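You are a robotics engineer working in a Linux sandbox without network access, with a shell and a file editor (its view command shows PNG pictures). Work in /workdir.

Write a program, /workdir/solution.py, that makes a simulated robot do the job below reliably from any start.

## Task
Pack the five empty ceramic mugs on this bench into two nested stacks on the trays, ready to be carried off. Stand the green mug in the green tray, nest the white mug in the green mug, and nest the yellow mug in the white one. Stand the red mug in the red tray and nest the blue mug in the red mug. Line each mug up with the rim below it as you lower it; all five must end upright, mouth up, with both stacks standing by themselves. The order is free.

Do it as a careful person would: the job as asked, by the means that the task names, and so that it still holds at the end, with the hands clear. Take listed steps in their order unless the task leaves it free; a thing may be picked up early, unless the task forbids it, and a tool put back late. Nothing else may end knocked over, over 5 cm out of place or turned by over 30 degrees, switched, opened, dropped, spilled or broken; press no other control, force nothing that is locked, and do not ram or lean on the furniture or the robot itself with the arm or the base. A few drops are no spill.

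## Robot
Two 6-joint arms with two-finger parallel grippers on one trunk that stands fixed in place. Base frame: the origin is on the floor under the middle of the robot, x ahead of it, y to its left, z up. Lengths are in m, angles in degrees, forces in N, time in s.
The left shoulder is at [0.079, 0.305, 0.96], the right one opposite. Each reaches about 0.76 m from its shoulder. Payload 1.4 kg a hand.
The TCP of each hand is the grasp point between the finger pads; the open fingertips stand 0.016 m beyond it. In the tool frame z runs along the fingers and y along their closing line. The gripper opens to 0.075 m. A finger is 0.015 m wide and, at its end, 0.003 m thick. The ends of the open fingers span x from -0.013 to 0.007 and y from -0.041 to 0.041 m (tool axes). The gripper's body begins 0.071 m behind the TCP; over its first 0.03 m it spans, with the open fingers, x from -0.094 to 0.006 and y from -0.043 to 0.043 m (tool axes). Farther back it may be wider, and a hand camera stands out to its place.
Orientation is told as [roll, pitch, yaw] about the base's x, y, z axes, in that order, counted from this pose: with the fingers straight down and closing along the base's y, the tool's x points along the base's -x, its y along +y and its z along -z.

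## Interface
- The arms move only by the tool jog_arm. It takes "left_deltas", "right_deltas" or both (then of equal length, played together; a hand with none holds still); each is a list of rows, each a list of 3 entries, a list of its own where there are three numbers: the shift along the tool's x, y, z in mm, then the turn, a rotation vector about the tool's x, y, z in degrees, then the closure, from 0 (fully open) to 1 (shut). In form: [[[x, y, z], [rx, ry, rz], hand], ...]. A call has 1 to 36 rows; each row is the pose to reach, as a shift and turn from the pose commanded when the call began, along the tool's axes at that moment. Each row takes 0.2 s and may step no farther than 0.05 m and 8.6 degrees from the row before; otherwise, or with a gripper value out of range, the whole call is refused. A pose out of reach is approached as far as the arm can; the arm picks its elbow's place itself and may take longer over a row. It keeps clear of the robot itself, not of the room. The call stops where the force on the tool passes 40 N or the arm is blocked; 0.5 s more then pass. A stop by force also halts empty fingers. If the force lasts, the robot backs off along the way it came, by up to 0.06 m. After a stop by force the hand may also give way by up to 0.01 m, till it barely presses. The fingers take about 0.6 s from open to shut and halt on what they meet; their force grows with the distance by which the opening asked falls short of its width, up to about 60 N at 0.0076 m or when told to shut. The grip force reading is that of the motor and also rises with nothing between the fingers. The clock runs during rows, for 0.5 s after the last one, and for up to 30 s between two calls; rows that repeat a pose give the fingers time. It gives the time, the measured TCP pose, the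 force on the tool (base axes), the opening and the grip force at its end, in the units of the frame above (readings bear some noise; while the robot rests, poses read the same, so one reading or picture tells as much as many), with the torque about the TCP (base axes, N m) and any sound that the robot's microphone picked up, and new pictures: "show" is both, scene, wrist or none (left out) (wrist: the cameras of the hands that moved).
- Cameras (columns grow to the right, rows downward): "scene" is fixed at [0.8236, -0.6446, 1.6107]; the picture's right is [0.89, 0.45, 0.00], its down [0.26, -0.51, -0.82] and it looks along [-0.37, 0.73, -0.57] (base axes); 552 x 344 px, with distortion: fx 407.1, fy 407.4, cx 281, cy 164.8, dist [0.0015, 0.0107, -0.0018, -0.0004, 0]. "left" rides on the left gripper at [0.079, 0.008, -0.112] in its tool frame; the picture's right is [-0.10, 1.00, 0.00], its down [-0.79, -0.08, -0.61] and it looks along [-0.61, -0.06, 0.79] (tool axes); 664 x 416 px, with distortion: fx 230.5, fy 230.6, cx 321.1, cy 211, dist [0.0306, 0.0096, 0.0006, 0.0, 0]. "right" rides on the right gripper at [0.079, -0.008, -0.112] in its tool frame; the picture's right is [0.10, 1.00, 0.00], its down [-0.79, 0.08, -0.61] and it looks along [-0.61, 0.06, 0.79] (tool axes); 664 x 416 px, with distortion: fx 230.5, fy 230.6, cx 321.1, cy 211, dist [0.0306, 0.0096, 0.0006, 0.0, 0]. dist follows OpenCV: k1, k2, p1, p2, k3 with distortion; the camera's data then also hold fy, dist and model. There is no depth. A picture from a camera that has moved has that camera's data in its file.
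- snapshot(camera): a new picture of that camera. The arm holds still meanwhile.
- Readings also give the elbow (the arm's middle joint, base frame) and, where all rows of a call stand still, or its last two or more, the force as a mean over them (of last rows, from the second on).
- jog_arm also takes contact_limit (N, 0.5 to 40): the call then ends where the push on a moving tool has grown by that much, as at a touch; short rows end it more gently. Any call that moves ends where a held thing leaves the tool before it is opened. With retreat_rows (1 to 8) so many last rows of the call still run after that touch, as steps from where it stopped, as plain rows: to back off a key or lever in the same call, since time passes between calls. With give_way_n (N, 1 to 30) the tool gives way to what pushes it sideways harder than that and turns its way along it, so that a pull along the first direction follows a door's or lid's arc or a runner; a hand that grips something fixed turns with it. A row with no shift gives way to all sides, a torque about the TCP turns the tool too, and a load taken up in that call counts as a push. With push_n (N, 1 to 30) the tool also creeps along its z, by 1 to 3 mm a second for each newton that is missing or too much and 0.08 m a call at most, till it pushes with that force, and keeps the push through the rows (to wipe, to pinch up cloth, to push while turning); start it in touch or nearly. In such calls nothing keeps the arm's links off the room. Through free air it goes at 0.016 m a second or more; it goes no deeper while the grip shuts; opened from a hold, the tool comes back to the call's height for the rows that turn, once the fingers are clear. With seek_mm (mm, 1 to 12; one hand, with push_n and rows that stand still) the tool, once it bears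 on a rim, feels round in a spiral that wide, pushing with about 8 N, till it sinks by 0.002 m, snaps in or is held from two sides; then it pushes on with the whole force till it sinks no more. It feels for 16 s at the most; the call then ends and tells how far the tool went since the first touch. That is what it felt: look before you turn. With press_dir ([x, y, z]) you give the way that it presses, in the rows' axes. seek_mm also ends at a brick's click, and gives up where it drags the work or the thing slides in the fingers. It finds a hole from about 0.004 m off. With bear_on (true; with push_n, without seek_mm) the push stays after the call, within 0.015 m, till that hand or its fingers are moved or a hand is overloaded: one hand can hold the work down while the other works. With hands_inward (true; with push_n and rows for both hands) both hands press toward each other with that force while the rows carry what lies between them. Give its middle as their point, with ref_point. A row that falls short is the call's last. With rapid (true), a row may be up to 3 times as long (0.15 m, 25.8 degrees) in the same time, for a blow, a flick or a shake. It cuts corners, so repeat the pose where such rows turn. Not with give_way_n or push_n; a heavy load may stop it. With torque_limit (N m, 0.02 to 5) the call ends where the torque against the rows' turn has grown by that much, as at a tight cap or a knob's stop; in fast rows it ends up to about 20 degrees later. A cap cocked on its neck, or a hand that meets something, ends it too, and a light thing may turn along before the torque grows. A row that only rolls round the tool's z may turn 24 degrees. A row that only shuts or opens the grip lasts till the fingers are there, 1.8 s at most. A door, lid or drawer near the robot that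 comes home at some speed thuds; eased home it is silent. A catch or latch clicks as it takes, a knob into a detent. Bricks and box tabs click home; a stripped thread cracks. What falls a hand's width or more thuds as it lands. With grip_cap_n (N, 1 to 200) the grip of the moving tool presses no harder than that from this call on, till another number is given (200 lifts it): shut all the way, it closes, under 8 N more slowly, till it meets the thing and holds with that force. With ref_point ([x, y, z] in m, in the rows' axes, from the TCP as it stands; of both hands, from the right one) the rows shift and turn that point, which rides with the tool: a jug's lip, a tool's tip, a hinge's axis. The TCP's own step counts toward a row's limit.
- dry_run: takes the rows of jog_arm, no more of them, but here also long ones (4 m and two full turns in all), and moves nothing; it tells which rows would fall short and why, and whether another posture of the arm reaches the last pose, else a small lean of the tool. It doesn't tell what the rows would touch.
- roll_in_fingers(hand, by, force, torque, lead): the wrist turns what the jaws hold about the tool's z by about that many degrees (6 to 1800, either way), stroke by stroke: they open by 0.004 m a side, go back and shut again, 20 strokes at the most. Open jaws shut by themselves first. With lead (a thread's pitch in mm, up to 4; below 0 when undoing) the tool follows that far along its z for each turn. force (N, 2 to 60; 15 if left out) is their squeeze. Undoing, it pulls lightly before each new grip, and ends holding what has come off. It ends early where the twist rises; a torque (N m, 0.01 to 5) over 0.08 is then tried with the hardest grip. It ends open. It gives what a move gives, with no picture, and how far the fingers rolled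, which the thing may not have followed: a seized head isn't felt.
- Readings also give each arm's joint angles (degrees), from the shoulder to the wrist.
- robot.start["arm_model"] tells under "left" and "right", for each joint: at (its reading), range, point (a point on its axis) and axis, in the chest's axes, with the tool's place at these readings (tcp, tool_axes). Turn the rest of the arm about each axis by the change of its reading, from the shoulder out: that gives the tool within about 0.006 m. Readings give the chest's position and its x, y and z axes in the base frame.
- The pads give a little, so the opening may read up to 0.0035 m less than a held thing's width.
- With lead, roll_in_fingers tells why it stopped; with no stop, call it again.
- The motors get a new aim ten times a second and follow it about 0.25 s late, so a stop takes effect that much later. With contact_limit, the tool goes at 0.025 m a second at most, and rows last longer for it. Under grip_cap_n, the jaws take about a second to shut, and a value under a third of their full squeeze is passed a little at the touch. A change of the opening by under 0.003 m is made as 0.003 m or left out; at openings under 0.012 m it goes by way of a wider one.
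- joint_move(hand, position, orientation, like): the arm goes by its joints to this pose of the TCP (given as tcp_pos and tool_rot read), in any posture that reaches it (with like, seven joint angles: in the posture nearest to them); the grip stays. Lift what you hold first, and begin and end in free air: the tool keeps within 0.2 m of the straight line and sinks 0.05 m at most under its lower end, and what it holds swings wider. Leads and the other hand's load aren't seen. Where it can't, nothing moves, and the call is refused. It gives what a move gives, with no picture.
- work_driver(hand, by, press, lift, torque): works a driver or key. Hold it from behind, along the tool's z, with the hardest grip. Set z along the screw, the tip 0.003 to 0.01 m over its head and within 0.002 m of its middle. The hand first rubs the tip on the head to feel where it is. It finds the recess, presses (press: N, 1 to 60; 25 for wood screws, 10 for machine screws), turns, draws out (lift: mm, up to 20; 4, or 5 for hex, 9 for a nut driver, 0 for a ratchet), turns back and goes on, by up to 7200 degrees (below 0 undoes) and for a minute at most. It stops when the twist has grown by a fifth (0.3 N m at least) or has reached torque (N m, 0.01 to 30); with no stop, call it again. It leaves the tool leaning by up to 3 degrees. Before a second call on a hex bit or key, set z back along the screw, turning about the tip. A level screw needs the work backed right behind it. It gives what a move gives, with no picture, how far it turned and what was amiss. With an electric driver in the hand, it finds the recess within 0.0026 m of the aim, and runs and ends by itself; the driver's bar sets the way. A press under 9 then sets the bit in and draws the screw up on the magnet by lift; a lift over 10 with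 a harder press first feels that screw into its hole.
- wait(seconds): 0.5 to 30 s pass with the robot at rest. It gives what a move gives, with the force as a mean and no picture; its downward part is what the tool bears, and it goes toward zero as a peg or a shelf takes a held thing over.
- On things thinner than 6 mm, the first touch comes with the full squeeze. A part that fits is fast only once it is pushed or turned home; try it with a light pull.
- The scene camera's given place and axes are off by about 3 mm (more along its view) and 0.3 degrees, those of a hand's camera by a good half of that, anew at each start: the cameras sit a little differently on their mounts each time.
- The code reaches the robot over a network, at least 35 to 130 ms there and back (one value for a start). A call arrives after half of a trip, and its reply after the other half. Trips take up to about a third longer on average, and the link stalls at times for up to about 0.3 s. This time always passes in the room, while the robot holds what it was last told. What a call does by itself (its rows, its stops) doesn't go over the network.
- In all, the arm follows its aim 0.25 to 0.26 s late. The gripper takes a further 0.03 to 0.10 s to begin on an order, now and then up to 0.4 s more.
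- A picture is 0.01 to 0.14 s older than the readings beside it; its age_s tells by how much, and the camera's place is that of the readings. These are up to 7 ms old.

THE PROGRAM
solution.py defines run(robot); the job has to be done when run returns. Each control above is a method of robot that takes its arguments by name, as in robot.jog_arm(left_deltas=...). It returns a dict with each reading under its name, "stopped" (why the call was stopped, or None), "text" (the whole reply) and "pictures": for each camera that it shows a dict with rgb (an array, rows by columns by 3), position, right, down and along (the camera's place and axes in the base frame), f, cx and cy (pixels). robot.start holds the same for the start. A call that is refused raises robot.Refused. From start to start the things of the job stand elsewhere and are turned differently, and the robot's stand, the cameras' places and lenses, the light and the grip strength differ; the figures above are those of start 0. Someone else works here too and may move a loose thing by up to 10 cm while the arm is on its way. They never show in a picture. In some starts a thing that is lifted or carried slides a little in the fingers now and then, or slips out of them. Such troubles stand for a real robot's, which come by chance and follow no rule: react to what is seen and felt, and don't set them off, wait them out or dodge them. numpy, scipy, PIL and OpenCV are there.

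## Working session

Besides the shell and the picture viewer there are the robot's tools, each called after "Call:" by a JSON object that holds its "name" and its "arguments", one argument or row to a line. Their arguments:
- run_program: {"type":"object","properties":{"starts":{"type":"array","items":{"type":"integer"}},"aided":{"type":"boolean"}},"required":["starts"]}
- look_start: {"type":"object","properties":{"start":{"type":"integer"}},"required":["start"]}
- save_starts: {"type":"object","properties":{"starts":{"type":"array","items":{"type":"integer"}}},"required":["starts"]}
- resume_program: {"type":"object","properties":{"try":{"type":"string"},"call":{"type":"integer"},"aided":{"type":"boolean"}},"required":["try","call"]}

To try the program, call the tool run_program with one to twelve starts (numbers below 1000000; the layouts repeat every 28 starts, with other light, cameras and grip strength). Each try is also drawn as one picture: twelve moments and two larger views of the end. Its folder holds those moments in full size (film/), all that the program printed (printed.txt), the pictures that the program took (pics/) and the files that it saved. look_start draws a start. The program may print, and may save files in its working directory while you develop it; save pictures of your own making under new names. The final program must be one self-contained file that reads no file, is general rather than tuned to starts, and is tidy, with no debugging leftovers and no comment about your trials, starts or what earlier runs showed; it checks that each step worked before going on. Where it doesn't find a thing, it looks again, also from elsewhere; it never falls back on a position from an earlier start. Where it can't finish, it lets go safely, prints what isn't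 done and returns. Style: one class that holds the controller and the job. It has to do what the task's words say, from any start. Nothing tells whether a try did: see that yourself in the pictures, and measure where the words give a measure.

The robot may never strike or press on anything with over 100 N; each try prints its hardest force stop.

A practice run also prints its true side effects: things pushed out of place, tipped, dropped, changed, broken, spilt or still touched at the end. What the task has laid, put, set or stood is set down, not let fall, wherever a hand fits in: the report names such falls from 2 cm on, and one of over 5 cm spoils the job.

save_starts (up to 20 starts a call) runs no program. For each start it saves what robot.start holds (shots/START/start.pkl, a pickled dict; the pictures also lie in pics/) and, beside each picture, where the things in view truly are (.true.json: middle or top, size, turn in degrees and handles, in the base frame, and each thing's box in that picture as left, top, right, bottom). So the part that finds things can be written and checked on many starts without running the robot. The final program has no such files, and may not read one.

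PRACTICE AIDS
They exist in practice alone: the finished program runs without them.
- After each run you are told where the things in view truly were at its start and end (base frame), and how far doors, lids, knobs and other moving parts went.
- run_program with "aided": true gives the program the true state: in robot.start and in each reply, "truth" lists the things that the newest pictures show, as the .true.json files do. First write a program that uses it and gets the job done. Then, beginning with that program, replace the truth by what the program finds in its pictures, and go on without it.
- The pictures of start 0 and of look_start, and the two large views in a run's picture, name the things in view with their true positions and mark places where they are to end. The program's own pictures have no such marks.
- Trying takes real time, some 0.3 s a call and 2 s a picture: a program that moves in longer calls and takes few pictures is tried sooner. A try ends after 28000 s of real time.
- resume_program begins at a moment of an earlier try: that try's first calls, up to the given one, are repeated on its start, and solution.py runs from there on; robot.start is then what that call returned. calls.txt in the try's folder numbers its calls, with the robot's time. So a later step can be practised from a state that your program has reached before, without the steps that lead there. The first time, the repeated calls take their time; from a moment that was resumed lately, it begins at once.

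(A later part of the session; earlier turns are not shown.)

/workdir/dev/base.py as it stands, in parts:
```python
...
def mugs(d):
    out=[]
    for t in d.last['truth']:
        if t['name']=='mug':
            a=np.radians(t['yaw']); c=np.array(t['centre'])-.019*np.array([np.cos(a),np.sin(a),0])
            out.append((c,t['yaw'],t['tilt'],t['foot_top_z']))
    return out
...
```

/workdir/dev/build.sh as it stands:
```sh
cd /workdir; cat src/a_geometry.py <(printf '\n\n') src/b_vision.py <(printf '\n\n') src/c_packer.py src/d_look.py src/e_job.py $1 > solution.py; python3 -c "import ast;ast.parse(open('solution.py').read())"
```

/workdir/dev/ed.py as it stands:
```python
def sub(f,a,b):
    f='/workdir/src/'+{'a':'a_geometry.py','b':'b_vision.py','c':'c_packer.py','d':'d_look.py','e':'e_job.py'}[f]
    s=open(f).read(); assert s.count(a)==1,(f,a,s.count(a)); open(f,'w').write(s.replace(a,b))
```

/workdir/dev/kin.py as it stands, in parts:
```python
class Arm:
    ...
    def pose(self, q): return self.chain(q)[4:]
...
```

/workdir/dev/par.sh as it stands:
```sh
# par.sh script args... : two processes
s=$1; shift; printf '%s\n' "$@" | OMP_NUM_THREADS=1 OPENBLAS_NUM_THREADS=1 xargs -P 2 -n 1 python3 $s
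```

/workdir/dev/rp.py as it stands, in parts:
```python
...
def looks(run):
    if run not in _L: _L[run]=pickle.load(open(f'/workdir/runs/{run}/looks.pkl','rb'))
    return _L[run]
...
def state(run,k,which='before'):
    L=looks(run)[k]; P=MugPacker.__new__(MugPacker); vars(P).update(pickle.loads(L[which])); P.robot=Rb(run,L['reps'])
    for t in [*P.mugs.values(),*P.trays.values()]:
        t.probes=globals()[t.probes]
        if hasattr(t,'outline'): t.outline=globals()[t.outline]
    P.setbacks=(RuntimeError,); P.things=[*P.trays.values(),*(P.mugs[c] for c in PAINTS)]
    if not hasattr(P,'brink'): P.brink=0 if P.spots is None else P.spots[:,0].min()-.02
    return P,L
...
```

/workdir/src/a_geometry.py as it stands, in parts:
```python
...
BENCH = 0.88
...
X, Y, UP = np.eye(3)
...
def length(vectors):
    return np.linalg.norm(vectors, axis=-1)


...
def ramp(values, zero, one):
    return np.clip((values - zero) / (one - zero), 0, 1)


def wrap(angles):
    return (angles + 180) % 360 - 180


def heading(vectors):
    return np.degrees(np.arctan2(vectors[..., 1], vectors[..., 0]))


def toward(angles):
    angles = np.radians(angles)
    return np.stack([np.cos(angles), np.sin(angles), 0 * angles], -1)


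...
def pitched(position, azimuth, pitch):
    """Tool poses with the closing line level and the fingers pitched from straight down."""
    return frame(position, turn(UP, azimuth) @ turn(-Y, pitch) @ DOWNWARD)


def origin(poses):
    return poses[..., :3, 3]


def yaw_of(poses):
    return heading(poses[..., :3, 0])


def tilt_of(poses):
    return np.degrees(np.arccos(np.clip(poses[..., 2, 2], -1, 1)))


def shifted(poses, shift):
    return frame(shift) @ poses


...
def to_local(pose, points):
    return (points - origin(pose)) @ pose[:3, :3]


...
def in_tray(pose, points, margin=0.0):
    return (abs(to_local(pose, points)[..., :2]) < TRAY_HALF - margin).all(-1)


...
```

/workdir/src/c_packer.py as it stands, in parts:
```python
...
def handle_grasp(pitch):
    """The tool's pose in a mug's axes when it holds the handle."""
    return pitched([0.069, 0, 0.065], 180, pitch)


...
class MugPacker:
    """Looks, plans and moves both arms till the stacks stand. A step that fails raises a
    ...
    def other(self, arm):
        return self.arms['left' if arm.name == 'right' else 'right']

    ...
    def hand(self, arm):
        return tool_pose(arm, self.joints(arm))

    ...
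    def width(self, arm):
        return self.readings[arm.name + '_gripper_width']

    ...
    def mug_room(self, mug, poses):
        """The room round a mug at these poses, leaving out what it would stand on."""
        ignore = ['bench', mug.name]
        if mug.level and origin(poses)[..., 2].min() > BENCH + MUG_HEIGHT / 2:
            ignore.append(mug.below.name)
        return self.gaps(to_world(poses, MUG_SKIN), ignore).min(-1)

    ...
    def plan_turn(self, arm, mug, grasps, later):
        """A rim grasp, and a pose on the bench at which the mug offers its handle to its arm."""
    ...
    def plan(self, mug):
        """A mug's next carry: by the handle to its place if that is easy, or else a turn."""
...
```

```bash
cd /workdir && cat > dev/tcover.py <<'E'
"""planner coverage for displaced mugs: state just before each mug's first approach"""
import sys; sys.path.insert(0,'/workdir/dev')
from rp import *
rng=np.random.default_rng(1)
for run in sys.argv[1:]:
    Ls=looks(run); done=set(); out=[]
    for k,L in enumerate(Ls):
        if L['name']!='look' or L['args'][0] in done: continue
        c=L['args'][0]; done.add(c); P,_=state(run,k,'before'); m=P.mugs[c]; home=m.pose; bad=[]; n=0; steep=0
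        for arm in P.arms.values(): arm.bias=arm.bias*0
        out_dir=heading(origin(home)-m.arm.base)
        for a in range(0,360,45):
            m.pose=shifted(home,.095*toward(out_dir+a))
            if P.mug_room(m,m.pose[None])[0]<.008 or any(in_tray(t.pose,origin(m.pose)) for t in P.trays.values()) or origin(m.pose)[0]<P.front+.05: continue
            o=P.other(m.arm); P.readings.update({}) 
            n+=1
            try: plan=P.plan(m)
            except RuntimeError: plan=None
            if not plan: bad.append(f'{a}:({origin(m.pose)[0]:.2f},{origin(m.pose)[1]:.2f}) r{length((origin(m.pose)-m.arm.base)[:2]):.2f} y{yaw_of(m.pose):.0f} room{1000*P.mug_room(m,m.pose[None])[0]:.0f}')
            elif not plan.by_handle and 180-tilt_of(plan.grasp)>56: steep+=1
        out.append(f'{c[0]}{n}'+f's{steep}'*bool(steep)+(str(bad) if bad else ''))
    print(run[-3:],*out,flush=True)
E
time bash dev/par.sh dev/tcover.py 035_start13{6,7,8,9} 039_start1{40,41,42,43,44,45,46,47,48,49,50,51} 043_start1{52,53,54,55,56,57,58,59,60,61,62,63}
```

```text
136 r2 b5 g1 w6 y4
137 r3 b7 g0 w4 y2
138 r2 b5['0:(0.72,-0.39) r0.67 y12 room58'] g2 w6 y3
139 r2 b6 g6 w5 y3
141 r3 b5['0:(0.74,-0.26) r0.68 y-87 room18'] g1 w4 y3
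140 r4 b6['0:(0.76,-0.14) r0.71 y87 room21', '315:(0.74,-0.21) r0.69 y87 room88'] g2 w6 y7
142 r2 b6 g3 w5 y4['45:(0.73,-0.08) r0.77 y-174 room39']
144 r4 b8 g0 w3 y7
143 r4 b8 g2 w7 y6
145 r0 b5['0:(0.79,-0.31) r0.73 y-129 room56', '315:(0.76,-0.38) r0.71 y-129 room103'] g3 w4 y3
146 r3 b5 g2 w5 y3
148 r4 b8 g3 w4 y3
147 r4 b8['0:(0.73,-0.44) r0.68 y15 room270'] g4 w4 y6
150 r2 b5['0:(0.75,-0.38) r0.69 y135 room63'] g4 w6 y2
149 r4 b8 g5 w4 y5
151 r1 b5 g0 w5 y2
152 r5 b5 g0 w6['45:(0.66,0.62) r0.68 y-99 room45'] y2
154 r1 b6 g3 w5 y4
153 r3 b6['0:(0.76,-0.30) r0.70 y42 room89', '45:(0.73,-0.23) r0.68 y42 room19', '315:(0.73,-0.37) r0.68 y42 room145'] g5 w5 y3
156 r3 b8 g3 w6 y5
155 r2 b5 g5 w6 y4
158 r0 b7 g0 w3 y1
157 r4 b8 g1 w5 y6
159 r1 b6 g1 w6 y4
160 r3 b7 g1 w6 y3
161 r3 b8 g1 w4 y5
162 r1 g2 w4 y1 b7['0:(0.76,-0.24) r0.71 y-27 room90', '45:(0.73,-0.18) r0.68 y-27 room19', '315:(0.74,-0.31) r0.68 y-27 room150']
163 r2 b5 g2 w4 y4
real	3m18.257s
user	5m58.692s
sys	0m11.530s
```

```bash
cd /workdir && python3 - <<'E'
import sys; sys.path.insert(0,'dev')
from ed import sub
sub('c','''    """The tool's pose in a mug's axes when it pinches the wall at the mug's left or right."""
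    position = 0.037 * toward(azimuth + 90 * side) - 0.007 * toward(azimuth) + 0.088 * UP
    return pitched(position, azimuth, pitch)
''','''    """The tool's poses in a mug's axes when it pinches the wall at the mug's left or right.
    A flat hand reaches farthest, but has to pinch higher up to clear the near side of the rim."""
    flat = ramp(pitch, 55, 75)[:, None]
    position = 0.037 * toward(azimuth + 90 * side) + 0.088 * UP
    return pitched(position + 0.007 * (flat * UP - (1 - flat) * toward(azimuth)), azimuth, pitch)
''')
sub('c','np.arange(15, 56, 10))\n        beside_handle = abs(wrap(azimuth + 90 * side)) >= 40\n','np.arange(15, 76, 10))\n        beside_handle = abs(wrap(azimuth + 90 * side)) >= 40\n')
sub('c','''                   + ((pitch[beside_handle] - 28) / 15) ** 2)''','''                   + (((pitch - 28) / 15) ** 2 + 2 * np.maximum(pitch - 55, 0))[beside_handle])''')
E
cat > dev/exp_flat.py <<'E'
EXP=Record(n=0); EL=open('exp.txt','w')
_rg=rim_grasp
def rim_grasp(azimuth,side,pitch):
    g=_rg(azimuth,side,pitch); g[pitch!=(75,65,75)[EXP.n%3],2,3]=-5; return g
def _plan(self,mug):
    pitches=np.arange(45,86,5); spots=self.spots; yaw=heading(origin(mug.pose)-mug.arm.base)
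    self.spots=np.array([mug.arm.base*[1,1,0]+BENCH*UP+r*toward(a) for r in(.5,.54,.58,.62) for a in(-12,-6,0,6,12)]); self.spots=self.spots[length(self.spots-origin(mug.pose))>.07]
    bc=self.bench_costs; self.bench_costs=lambda m,g: bc(m,g)+np.where(length(origin(g)-origin(m.pose))<.05,np.inf,0)
    try: return self.plan_turn(mug.arm,mug,handle_grasp(pitches),0.*pitches)
    finally: self.spots=spots; del self.bench_costs
MugPacker.plan=_plan
_pick=MugPacker.pick
def pick(self,mug,plan):
    arm=plan.arm; EXP.n+=1; d=1000*to_local(mug.pose@plan.grasp,origin(self.hand(arm)))@(mug.pose@plan.grasp)[:3,:3].T
    try: _pick(self,mug,plan)
    finally: print(f'{180-tilt_of(plan.grasp):.0f} miss {d} w{1000*self.width(arm):.1f} held {bool(arm.held)} tilt {tilt_of(mug.pose):.1f}',file=EL,flush=True)
MugPacker.pick=pick
MugPacker.next_mug=lambda self: self.mugs['blue'] if EXP.n<9 and self.mugs['blue'].failures<6 and self.mugs['blue'].pose is not None else None
E
cat dev/hook_log.py dev/exp_flat.py > /tmp/h.py && bash dev/build.sh /tmp/h.py; time bash dev/par.sh dev/tcover.py 035_start138 039_start1{40,41,42,45,47,50} 043_start1{52,53,62}
```

```text
138 r2 b5s1 g2 w6 y3
140 r4 b6s2 g2 w6 y7
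142 r2 b6 g3 w5s2 y4s1
141 r3 b5s1 g1 w4 y3s1
145 r0 b5s1['0:(0.79,-0.31) r0.73 y-129 room56'] g3 w4 y3
147 r4 b8s2 g4 w4 y6
150 r2 b5s1 g4 w6 y2
152 r5 b5 g0 w6s1 y2
153 r3 b6s3 g5 w5 y3
162 r1 g2 w4 y1 b7s3
real	1m11.556s
user	2m9.401s
sys	0m4.411s
```

Call:
{"name": "run_program", "arguments": {
  "starts": [147,156,162,150],
  "aided": true
}}

```text
start 147: the program ran to its end; ended at 341 s after 222 calls; force stops 0; side effects: none; picture: runs/045_start147/film.png
truly, at the start (base frame, m): mug middle [0.46, 0.165, 0.927], turned 79.0 degrees; passed tray top [0.666, 0.128, 0.883], turned 179.0 degrees; mug middle [0.587, 0.313, 0.927], turned -78.0 degrees; mug middle [0.452, 0.009, 0.927], turned -65.0 degrees; mug middle [0.453, -0.135, 0.927], turned 167.0 degrees; repair tray top [0.681, -0.061, 0.883], turned -176.0 degrees; mug middle [0.649, -0.422, 0.927], turned 16.0 degrees; record bench beige drawer middle [0.555, 0.455, 0.757], slid to 0.0 (shut 0.0, open 0.34); record bench black drawer middle [0.555, -0.125, 0.757], slid to 0.0 (shut 0.0, open 0.34); passed tray middle [0.666, 0.128, 0.895], turned 179.0 degrees; record cleaner pump button middle [0.682, 0.375, 1.014], slid to -0.0 (shut 0.0, open 0.003); repair tray middle [0.681, -0.061, 0.895], turned -176.0 degrees
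truly, at the end (base frame, m): mug middle [0.46, 0.165, 0.927], turned 79.0 degrees; passed tray top [0.666, 0.128, 0.883], turned 179.0 degrees; mug middle [0.587, 0.313, 0.927], turned -78.0 degrees; mug middle [0.452, 0.009, 0.927], turned -65.0 degrees; mug middle [0.453, -0.135, 0.927], turned 167.0 degrees; repair tray top [0.681, -0.061, 0.883], turned -176.0 degrees; mug middle [0.662, -0.363, 0.927], turned 154.0 degrees; record cleaner pump button middle [0.682, 0.375, 1.014], slid to -0.0 (shut 0.0, open 0.003); record cleaner vacuum switch middle [0.672, 0.435, 1.022], turned to -0.0 degrees (shut 0.0, open 50.0); velvet lips middle [0.761, 0.375, 1.034], slid to -0.0 (shut 0.0, open 0.005); passed tray middle [0.666, 0.128, 0.895], turned 179.0 degrees
truly, parts that move: record bench beige drawer slides from 0 (shut) to 340 (open) mm: 0 at the start, 0 to 0 on the way, 0 at the end; record bench black drawer slides from 0 (shut) to 340 (open) mm: 0 at the start, 0 to 0 on the way, 0 at the end; record cleaner pump button slides from 0 (shut) to 3 (open) mm: -0 at the start, -0 to -0 on the way, -0 at the end; record cleaner vacuum switch turns from 0 (shut) to 50 (open) degrees: -0 at the start, -0 to -0 on the way, -0 at the end; velvet lips slides from 0 (shut) to 5 (open) mm: -0 at the start, -0 to -0 on the way, -0 at the end
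Not in place: green mug, white mug, yellow mug, red mug, blue mug

start 156: the program ran to its end; ended at 341 s after 214 calls; force stops 0; side effects: none; picture: runs/045_start156/film.png
truly, at the start (base frame, m): mug middle [0.383, 0.188, 0.927], turned -105.0 degrees; passed tray top [0.678, 0.144, 0.883], turned 65.0 degrees; mug middle [0.483, 0.357, 0.927], turned -92.0 degrees; mug middle [0.468, 0.028, 0.927], turned -93.0 degrees; mug middle [0.428, -0.167, 0.927], turned -92.0 degrees; repair tray top [0.662, -0.099, 0.883], turned 5.0 degrees; mug middle [0.636, -0.364, 0.927], turned 155.0 degrees; record bench beige drawer middle [0.505, 0.455, 0.757], slid to 0.0 (shut 0.0, open 0.34); record bench black drawer middle [0.505, -0.125, 0.757], slid to 0.0 (shut 0.0, open 0.34); record cleaner vacuum switch middle [0.622, 0.435, 1.022], turned to -0.0 degrees (shut 0.0, open 50.0); record cleaner pump button middle [0.632, 0.375, 1.014], slid to -0.0 (shut 0.0, open 0.003); repair tray middle [0.662, -0.099, 0.895], turned 5.0 degrees; passed tray middle [0.678, 0.144, 0.895], turned 65.0 degrees
truly, at the end (base frame, m): mug middle [0.383, 0.188, 0.927], turned -105.0 degrees; passed tray top [0.678, 0.144, 0.883], turned 65.0 degrees; mug middle [0.483, 0.357, 0.927], turned -92.0 degrees; mug middle [0.468, 0.028, 0.927], turned -93.0 degrees; mug middle [0.428, -0.167, 0.927], turned -92.0 degrees; repair tray top [0.662, -0.099, 0.883], turned 5.0 degrees; mug middle [0.641, -0.357, 0.927], turned 162.0 degrees; record cleaner pump button middle [0.632, 0.375, 1.014], slid to -0.0 (shut 0.0, open 0.003); record cleaner vacuum switch middle [0.622, 0.435, 1.022], turned to -0.0 degrees (shut 0.0, open 50.0); velvet lips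 middle [0.711, 0.375, 1.034], slid to -0.0 (shut 0.0, open 0.005); suction wand middle [0.75, 0.376, 1.043], turned to 0.0 degrees (shut 0.0, open 85.0); passed tray middle [0.678, 0.144, 0.895], turned 65.0 degrees; repair tray middle [0.662, -0.099, 0.895], turned 5.0 degrees
truly, parts that move: record bench beige drawer slides from 0 (shut) to 340 (open) mm: 0 at the start, 0 to 0 on the way, 0 at the end; record bench black drawer slides from 0 (shut) to 340 (open) mm: 0 at the start, 0 to 0 on the way, 0 at the end; record cleaner vacuum switch turns from 0 (shut) to 50 (open) degrees: -0 at the start, -0 to -0 on the way, -0 at the end; record cleaner pump button slides from 0 (shut) to 3 (open) mm: -0 at the start, -0 to -0 on the way, -0 at the end; suction wand turns from 0 (shut) to 85 (open) degrees: 0 at the start, 0 to 0 on the way, 0 at the end; velvet lips slides from 0 (shut) to 5 (open) mm: -0 at the start, -0 to -0 on the way, -0 at the end
Not in place: green mug, white mug, yellow mug, red mug, blue mug

start 162: the program ran to its end; ended at 498 s after 215 calls; force stops 0; side effects: mug1 broken; picture: runs/045_start162/film.png
truly, at the start (base frame, m): mug middle [0.483, 0.307, 0.927], turned -111.0 degrees; passed tray top [0.722, 0.223, 0.883], turned 173.0 degrees; mug middle [0.453, 0.577, 0.927], turned 151.0 degrees; mug middle [0.528, 0.156, 0.927], turned 0.0 degrees; mug middle [0.462, -0.012, 0.927], turned 117.0 degrees; repair tray top [0.633, -0.016, 0.883], turned 87.0 degrees; mug middle [0.685, -0.263, 0.927], turned -30.0 degrees; record bench beige drawer middle [0.555, 0.505, 0.757], slid to 0.0 (shut 0.0, open 0.34); record bench black drawer middle [0.555, -0.075, 0.757], slid to 0.0 (shut 0.0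, open 0.34); passed tray middle [0.722, 0.223, 0.895], turned 173.0 degrees; repair tray middle [0.633, -0.016, 0.895], turned 87.0 degrees
truly, at the end (base frame, m): mug middle [0.483, 0.307, 0.927], turned -111.0 degrees; passed tray top [0.722, 0.223, 0.883], turned 173.0 degrees; mug middle [0.453, 0.577, 0.927], turned 151.0 degrees; mug middle [0.528, 0.156, 0.927], turned 0.0 degrees; mug middle [0.462, -0.012, 0.927], turned 117.0 degrees; repair tray top [0.633, -0.016, 0.883], turned 87.0 degrees; mug middle [177.828, 11.184, -60.031], turned -157.0 degrees; repair tray middle [0.633, -0.016, 0.895], turned 87.0 degrees; record cleaner pump button middle [0.682, 0.425, 1.014], slid to -0.0 (shut 0.0, open 0.003)
truly, parts that move: record bench beige drawer slides from 0 (shut) to 340 (open) mm: 0 at the start, 0 to 0 on the way, 0 at the end; record bench black drawer slides from 0 (shut) to 340 (open) mm: 0 at the start, 0 to 0 on the way, 0 at the end; record cleaner pump button slides from 0 (shut) to 3 (open) mm: -0 at the start, -0 to -0 on the way, -0 at the end; record cleaner vacuum switch turns from 0 (shut) to 50 (open) degrees: -0 at the start, -0 to -0 on the way, -0 at the end; velvet lips slides from 0 (shut) to 5 (open) mm: -0 at the start, -0 to -0 on the way, -0 at the end
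Setback with the blue mug: it is not where it was
Not in place: green mug, white mug, yellow mug, red mug, blue mug

start 150: the program ran to its end; ended at 414 s after 225 calls; force stops 0; side effects: none; picture: runs/045_start150/film.png
truly, at the start (base frame, m): mug middle [0.471, 0.133, 0.927], turned -78.0 degrees; passed tray top [0.65, 0.099, 0.883], turned 0.0 degrees; mug middle [0.525, 0.393, 0.927], turned -148.0 degrees; mug middle [0.431, -0.051, 0.927], turned 110.0 degrees; mug middle [0.441, -0.236, 0.927], turned -45.0 degrees; repair tray top [0.65, -0.181, 0.883], turned 0.0 degrees; mug middle [0.637, -0.356, 0.927], turned 133.0 degrees; record bench beige drawer middle [0.555, 0.405, 0.757], slid to 0.0 (shut 0.0, open 0.34); record bench black drawer middle [0.555, -0.175, 0.757], slid to 0.0 (shut 0.0, open 0.34); passed tray middle [0.65, 0.099, 0.895], turned 0.0 degrees; repair tray middle [0.65, -0.181, 0.895], turned 0.0 degrees
truly, at the end (base frame, m): mug middle [0.471, 0.133, 0.927], turned -78.0 degrees; passed tray top [0.65, 0.099, 0.883], turned 0.0 degrees; mug middle [0.525, 0.393, 0.927], turned -148.0 degrees; mug middle [0.431, -0.051, 0.927], turned 110.0 degrees; mug middle [0.441, -0.236, 0.927], turned -45.0 degrees; repair tray top [0.65, -0.181, 0.883], turned 0.0 degrees; mug middle [0.574, -0.41, 0.927], turned 164.0 degrees; record cleaner vacuum switch middle [0.672, 0.385, 1.022], turned to -0.0 degrees (shut 0.0, open 50.0); record cleaner pump button middle [0.682, 0.325, 1.014], slid to -0.0 (shut 0.0, open 0.003); repair tray middle [0.65, -0.181, 0.895], turned 0.0 degrees; velvet lips middle [0.761, 0.325, 1.034], slid to -0.0 (shut 0.0, open 0.005); passed tray middle [0.65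, 0.099, 0.895], turned 0.0 degrees; record bench beige drawer middle [0.555, 0.405, 0.757], slid to 0.0 (shut 0.0, open 0.34); record bench black drawer middle [0.555, -0.175, 0.757], slid to 0.0 (shut 0.0, open 0.34)
truly, parts that move: record bench beige drawer slides from 0 (shut) to 340 (open) mm: 0 at the start, 0 to 0 on the way, 0 at the end; record bench black drawer slides from 0 (shut) to 340 (open) mm: 0 at the start, 0 to 0 on the way, 0 at the end; record cleaner pump button slides from 0 (shut) to 3 (open) mm: -0 at the start, -0 to -0 on the way, -0 at the end; record cleaner vacuum switch turns from 0 (shut) to 50 (open) degrees: -0 at the start, -0 to -0 on the way, -0 at the end; velvet lips slides from 0 (shut) to 5 (open) mm: -0 at the start, -0 to -0 on the way, -0 at the end
Not in place: green mug, white mug, yellow mug, red mug, blue mug
```

```bash
cd /workdir; ls runs | tail -20; cat runs/045_start162/exp.txt; cat runs/045_start162/log.txt | tail -80; cat dev/exp_flat.py
```

```text
043_start160
043_start161
043_start162
043_start163
044_start164
044_start165
044_start166
044_start167
044_start168
044_start169
044_start170
044_start171
044_start172
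044_start173
044_start174
044_start175
045_start147
045_start150
045_start156
045_start162
75 miss [-1.9  0.8 -1.4] w6.1 held True tilt 7.9
65 miss [ 2.1 -0.1 -1.8] w8.3 held True tilt 3.4
75 miss [ 1.1 -0.2 -1.3] w6.1 held True tilt 7.0
75 miss [-0.2  1.3 -0.7] w7.0 held True tilt 1.4
65 miss [1.5 1.1 0.3] w7.7 held True tilt 1.0
75 miss [ 0.3 -2.  -0.7] w7.0 held True tilt 1.6
75 miss [-0.6 -0.3 -1. ] w6.7 held True tilt 2.6
65 miss [-1.7 -0.8 -0.7] w7.4 held True tilt 0.3
 26  set_down 
 28   lower 
 30   let_go 
 34   look#5 4s
 34 advance blue
 37  look#6 7s
 41  look#7 4s
 41  pick right rim pitch 65 at [ 59.9 -24.3] yaw -114 to [ 67.7 -23.5] yaw -144
 45   look#8 6s blue~6mm/3° held w8.3 tilt3.4 z4 e46/102 pitch62
 48  look#9 8s blue~100mm/32° held w6.4 tilt7.2 z33 e68/110 pitch55
 48  set_down 
 51   lower 
 53   let_go 
 57   look#10 5s blue~5mm/3°
 57 advance blue
 60  look#11 3s
 65  look#12 4s
 67  pick right rim pitch 75 at [ 67.9 -23.1] yaw -144 to [ 64. -30.] yaw -165
 71   look#13 5s blue~12mm/7° held w6.1 tilt7.0 z6 e47/91 pitch66
 74  look#14 5s blue~82mm/22° held w6.1 tilt2.0 z19 e62/91 pitch67
 74  set_down 
 78   lower 
 80   let_go 
 84   look#15 4s blue~4mm/3°
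 84 advance blue
 87  look#16 4s
 91  look#17 4s
 91  pick right rim pitch 75 at [ 63.6 -30.2] yaw -168 to [ 59.7 -24.4] yaw -174
 95   look#18 5s held w7.0 tilt1.4 z0 e40/90 pitch73
 98  look#19 5s blue~63mm/8° held w4.8 tilt4.2 z19 e51/97 pitch68
 98  set_down 
100   lower 
102   let_go 
106   look#20 6s blue~4mm/6°
106 advance blue
109  look#21 4s
113  look#22 6s
113  pick right rim pitch 65 at [ 60.  -24.1] yaw 180 to [ 64. -30.] yaw 180
117   look#23 4s blue~9mm/1° held w7.7 tilt1.0 z4 e35/91 pitch63
120  look#24 5s blue~78mm/1° held w7.4 tilt0.3 z34 e48/89 pitch64
120  set_down 
124   lower 
126   let_go 
130   look#25 5s blue~1mm/6°
130 advance blue
133  look#26 4s
137  look#27 5s
137  pick right rim pitch 75 at [ 64.  -30.1] yaw -177 to [ 59.7 -35.7] yaw 174
141   look#28 5s blue~4mm/2° held w7.0 tilt1.6 z1 e46/97 pitch72
144  look#29 3s blue~72mm/9° held w6.7 tilt0.4 z23 e50/92 pitch71
144  set_down 
146   lower 
148   let_go 
152   look#30 5s blue~5mm/3°
152 advance blue
155  look#31 5s
159  look#32 9s
159  pick right rim pitch 75 at [ 60.2 -35.8] yaw 174 to [ 54.9 -40.4] yaw 168
163   look#33 6s blue~8mm/3° held w6.7 tilt2.6 z1 e42/78 pitch74
166  look#34 5s blue~68mm/6° held w6.4 tilt1.3 z24 e43/78 pitch74
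166  set_down 
170   lower 
172   let_go 
176   look#35 5s blue~5mm/3°
176 advance blue
179  look#36 5s
183  look#37 3s
183  pick right rim pitch 65 at [ 55.4 -40.6] yaw 168 to [ 62.7 -42.1] yaw 168
187   look#38 6s blue~7mm/0° held w7.4 tilt0.3 z5 e47/82 pitch63
190  look#39 4s blue~85mm/1° held w7.4 tilt1.2 z33 e39/52 pitch62
190  set_down 
194   lower 
196   let_go 
200   look#40 4s
      ! set_down it is not where it was
     ! advance it is not where it was
200 empty_hand 
200 empty_hand 
215 review#41 51s g164/232 w94/166 y171/239 r194/238 blue?
end 215 None 864s cpu 278s
EXP=Record(n=0); EL=open('exp.txt','w')
_rg=rim_grasp
def rim_grasp(azimuth,side,pitch):
    g=_rg(azimuth,side,pitch); g[pitch!=(75,65,75)[EXP.n%3],2,3]=-5; return g
def _plan(self,mug):
    pitches=np.arange(45,86,5); spots=self.spots; yaw=heading(origin(mug.pose)-mug.arm.base)
    self.spots=np.array([mug.arm.base*[1,1,0]+BENCH*UP+r*toward(a) for r in(.5,.54,.58,.62) for a in(-12,-6,0,6,12)]); self.spots=self.spots[length(self.spots-origin(mug.pose))>.07]
    bc=self.bench_costs; self.bench_costs=lambda m,g: bc(m,g)+np.where(length(origin(g)-origin(m.pose))<.05,np.inf,0)
    try: return self.plan_turn(mug.arm,mug,handle_grasp(pitches),0.*pitches)
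    finally: self.spots=spots; del self.bench_costs
MugPacker.plan=_plan
_pick=MugPacker.pick
def pick(self,mug,plan):
    arm=plan.arm; EXP.n+=1; d=1000*to_local(mug.pose@plan.grasp,origin(self.hand(arm)))@(mug.pose@plan.grasp)[:3,:3].T
    try: _pick(self,mug,plan)
    finally: print(f'{180-tilt_of(plan.grasp):.0f} miss {d} w{1000*self.width(arm):.1f} held {bool(arm.held)} tilt {tilt_of(mug.pose):.1f}',file=EL,flush=True)
MugPacker.pick=pick
MugPacker.next_mug=lambda self: self.mugs['blue'] if EXP.n<9 and self.mugs['blue'].failures<6 and self.mugs['blue'].pose is not None else None
```

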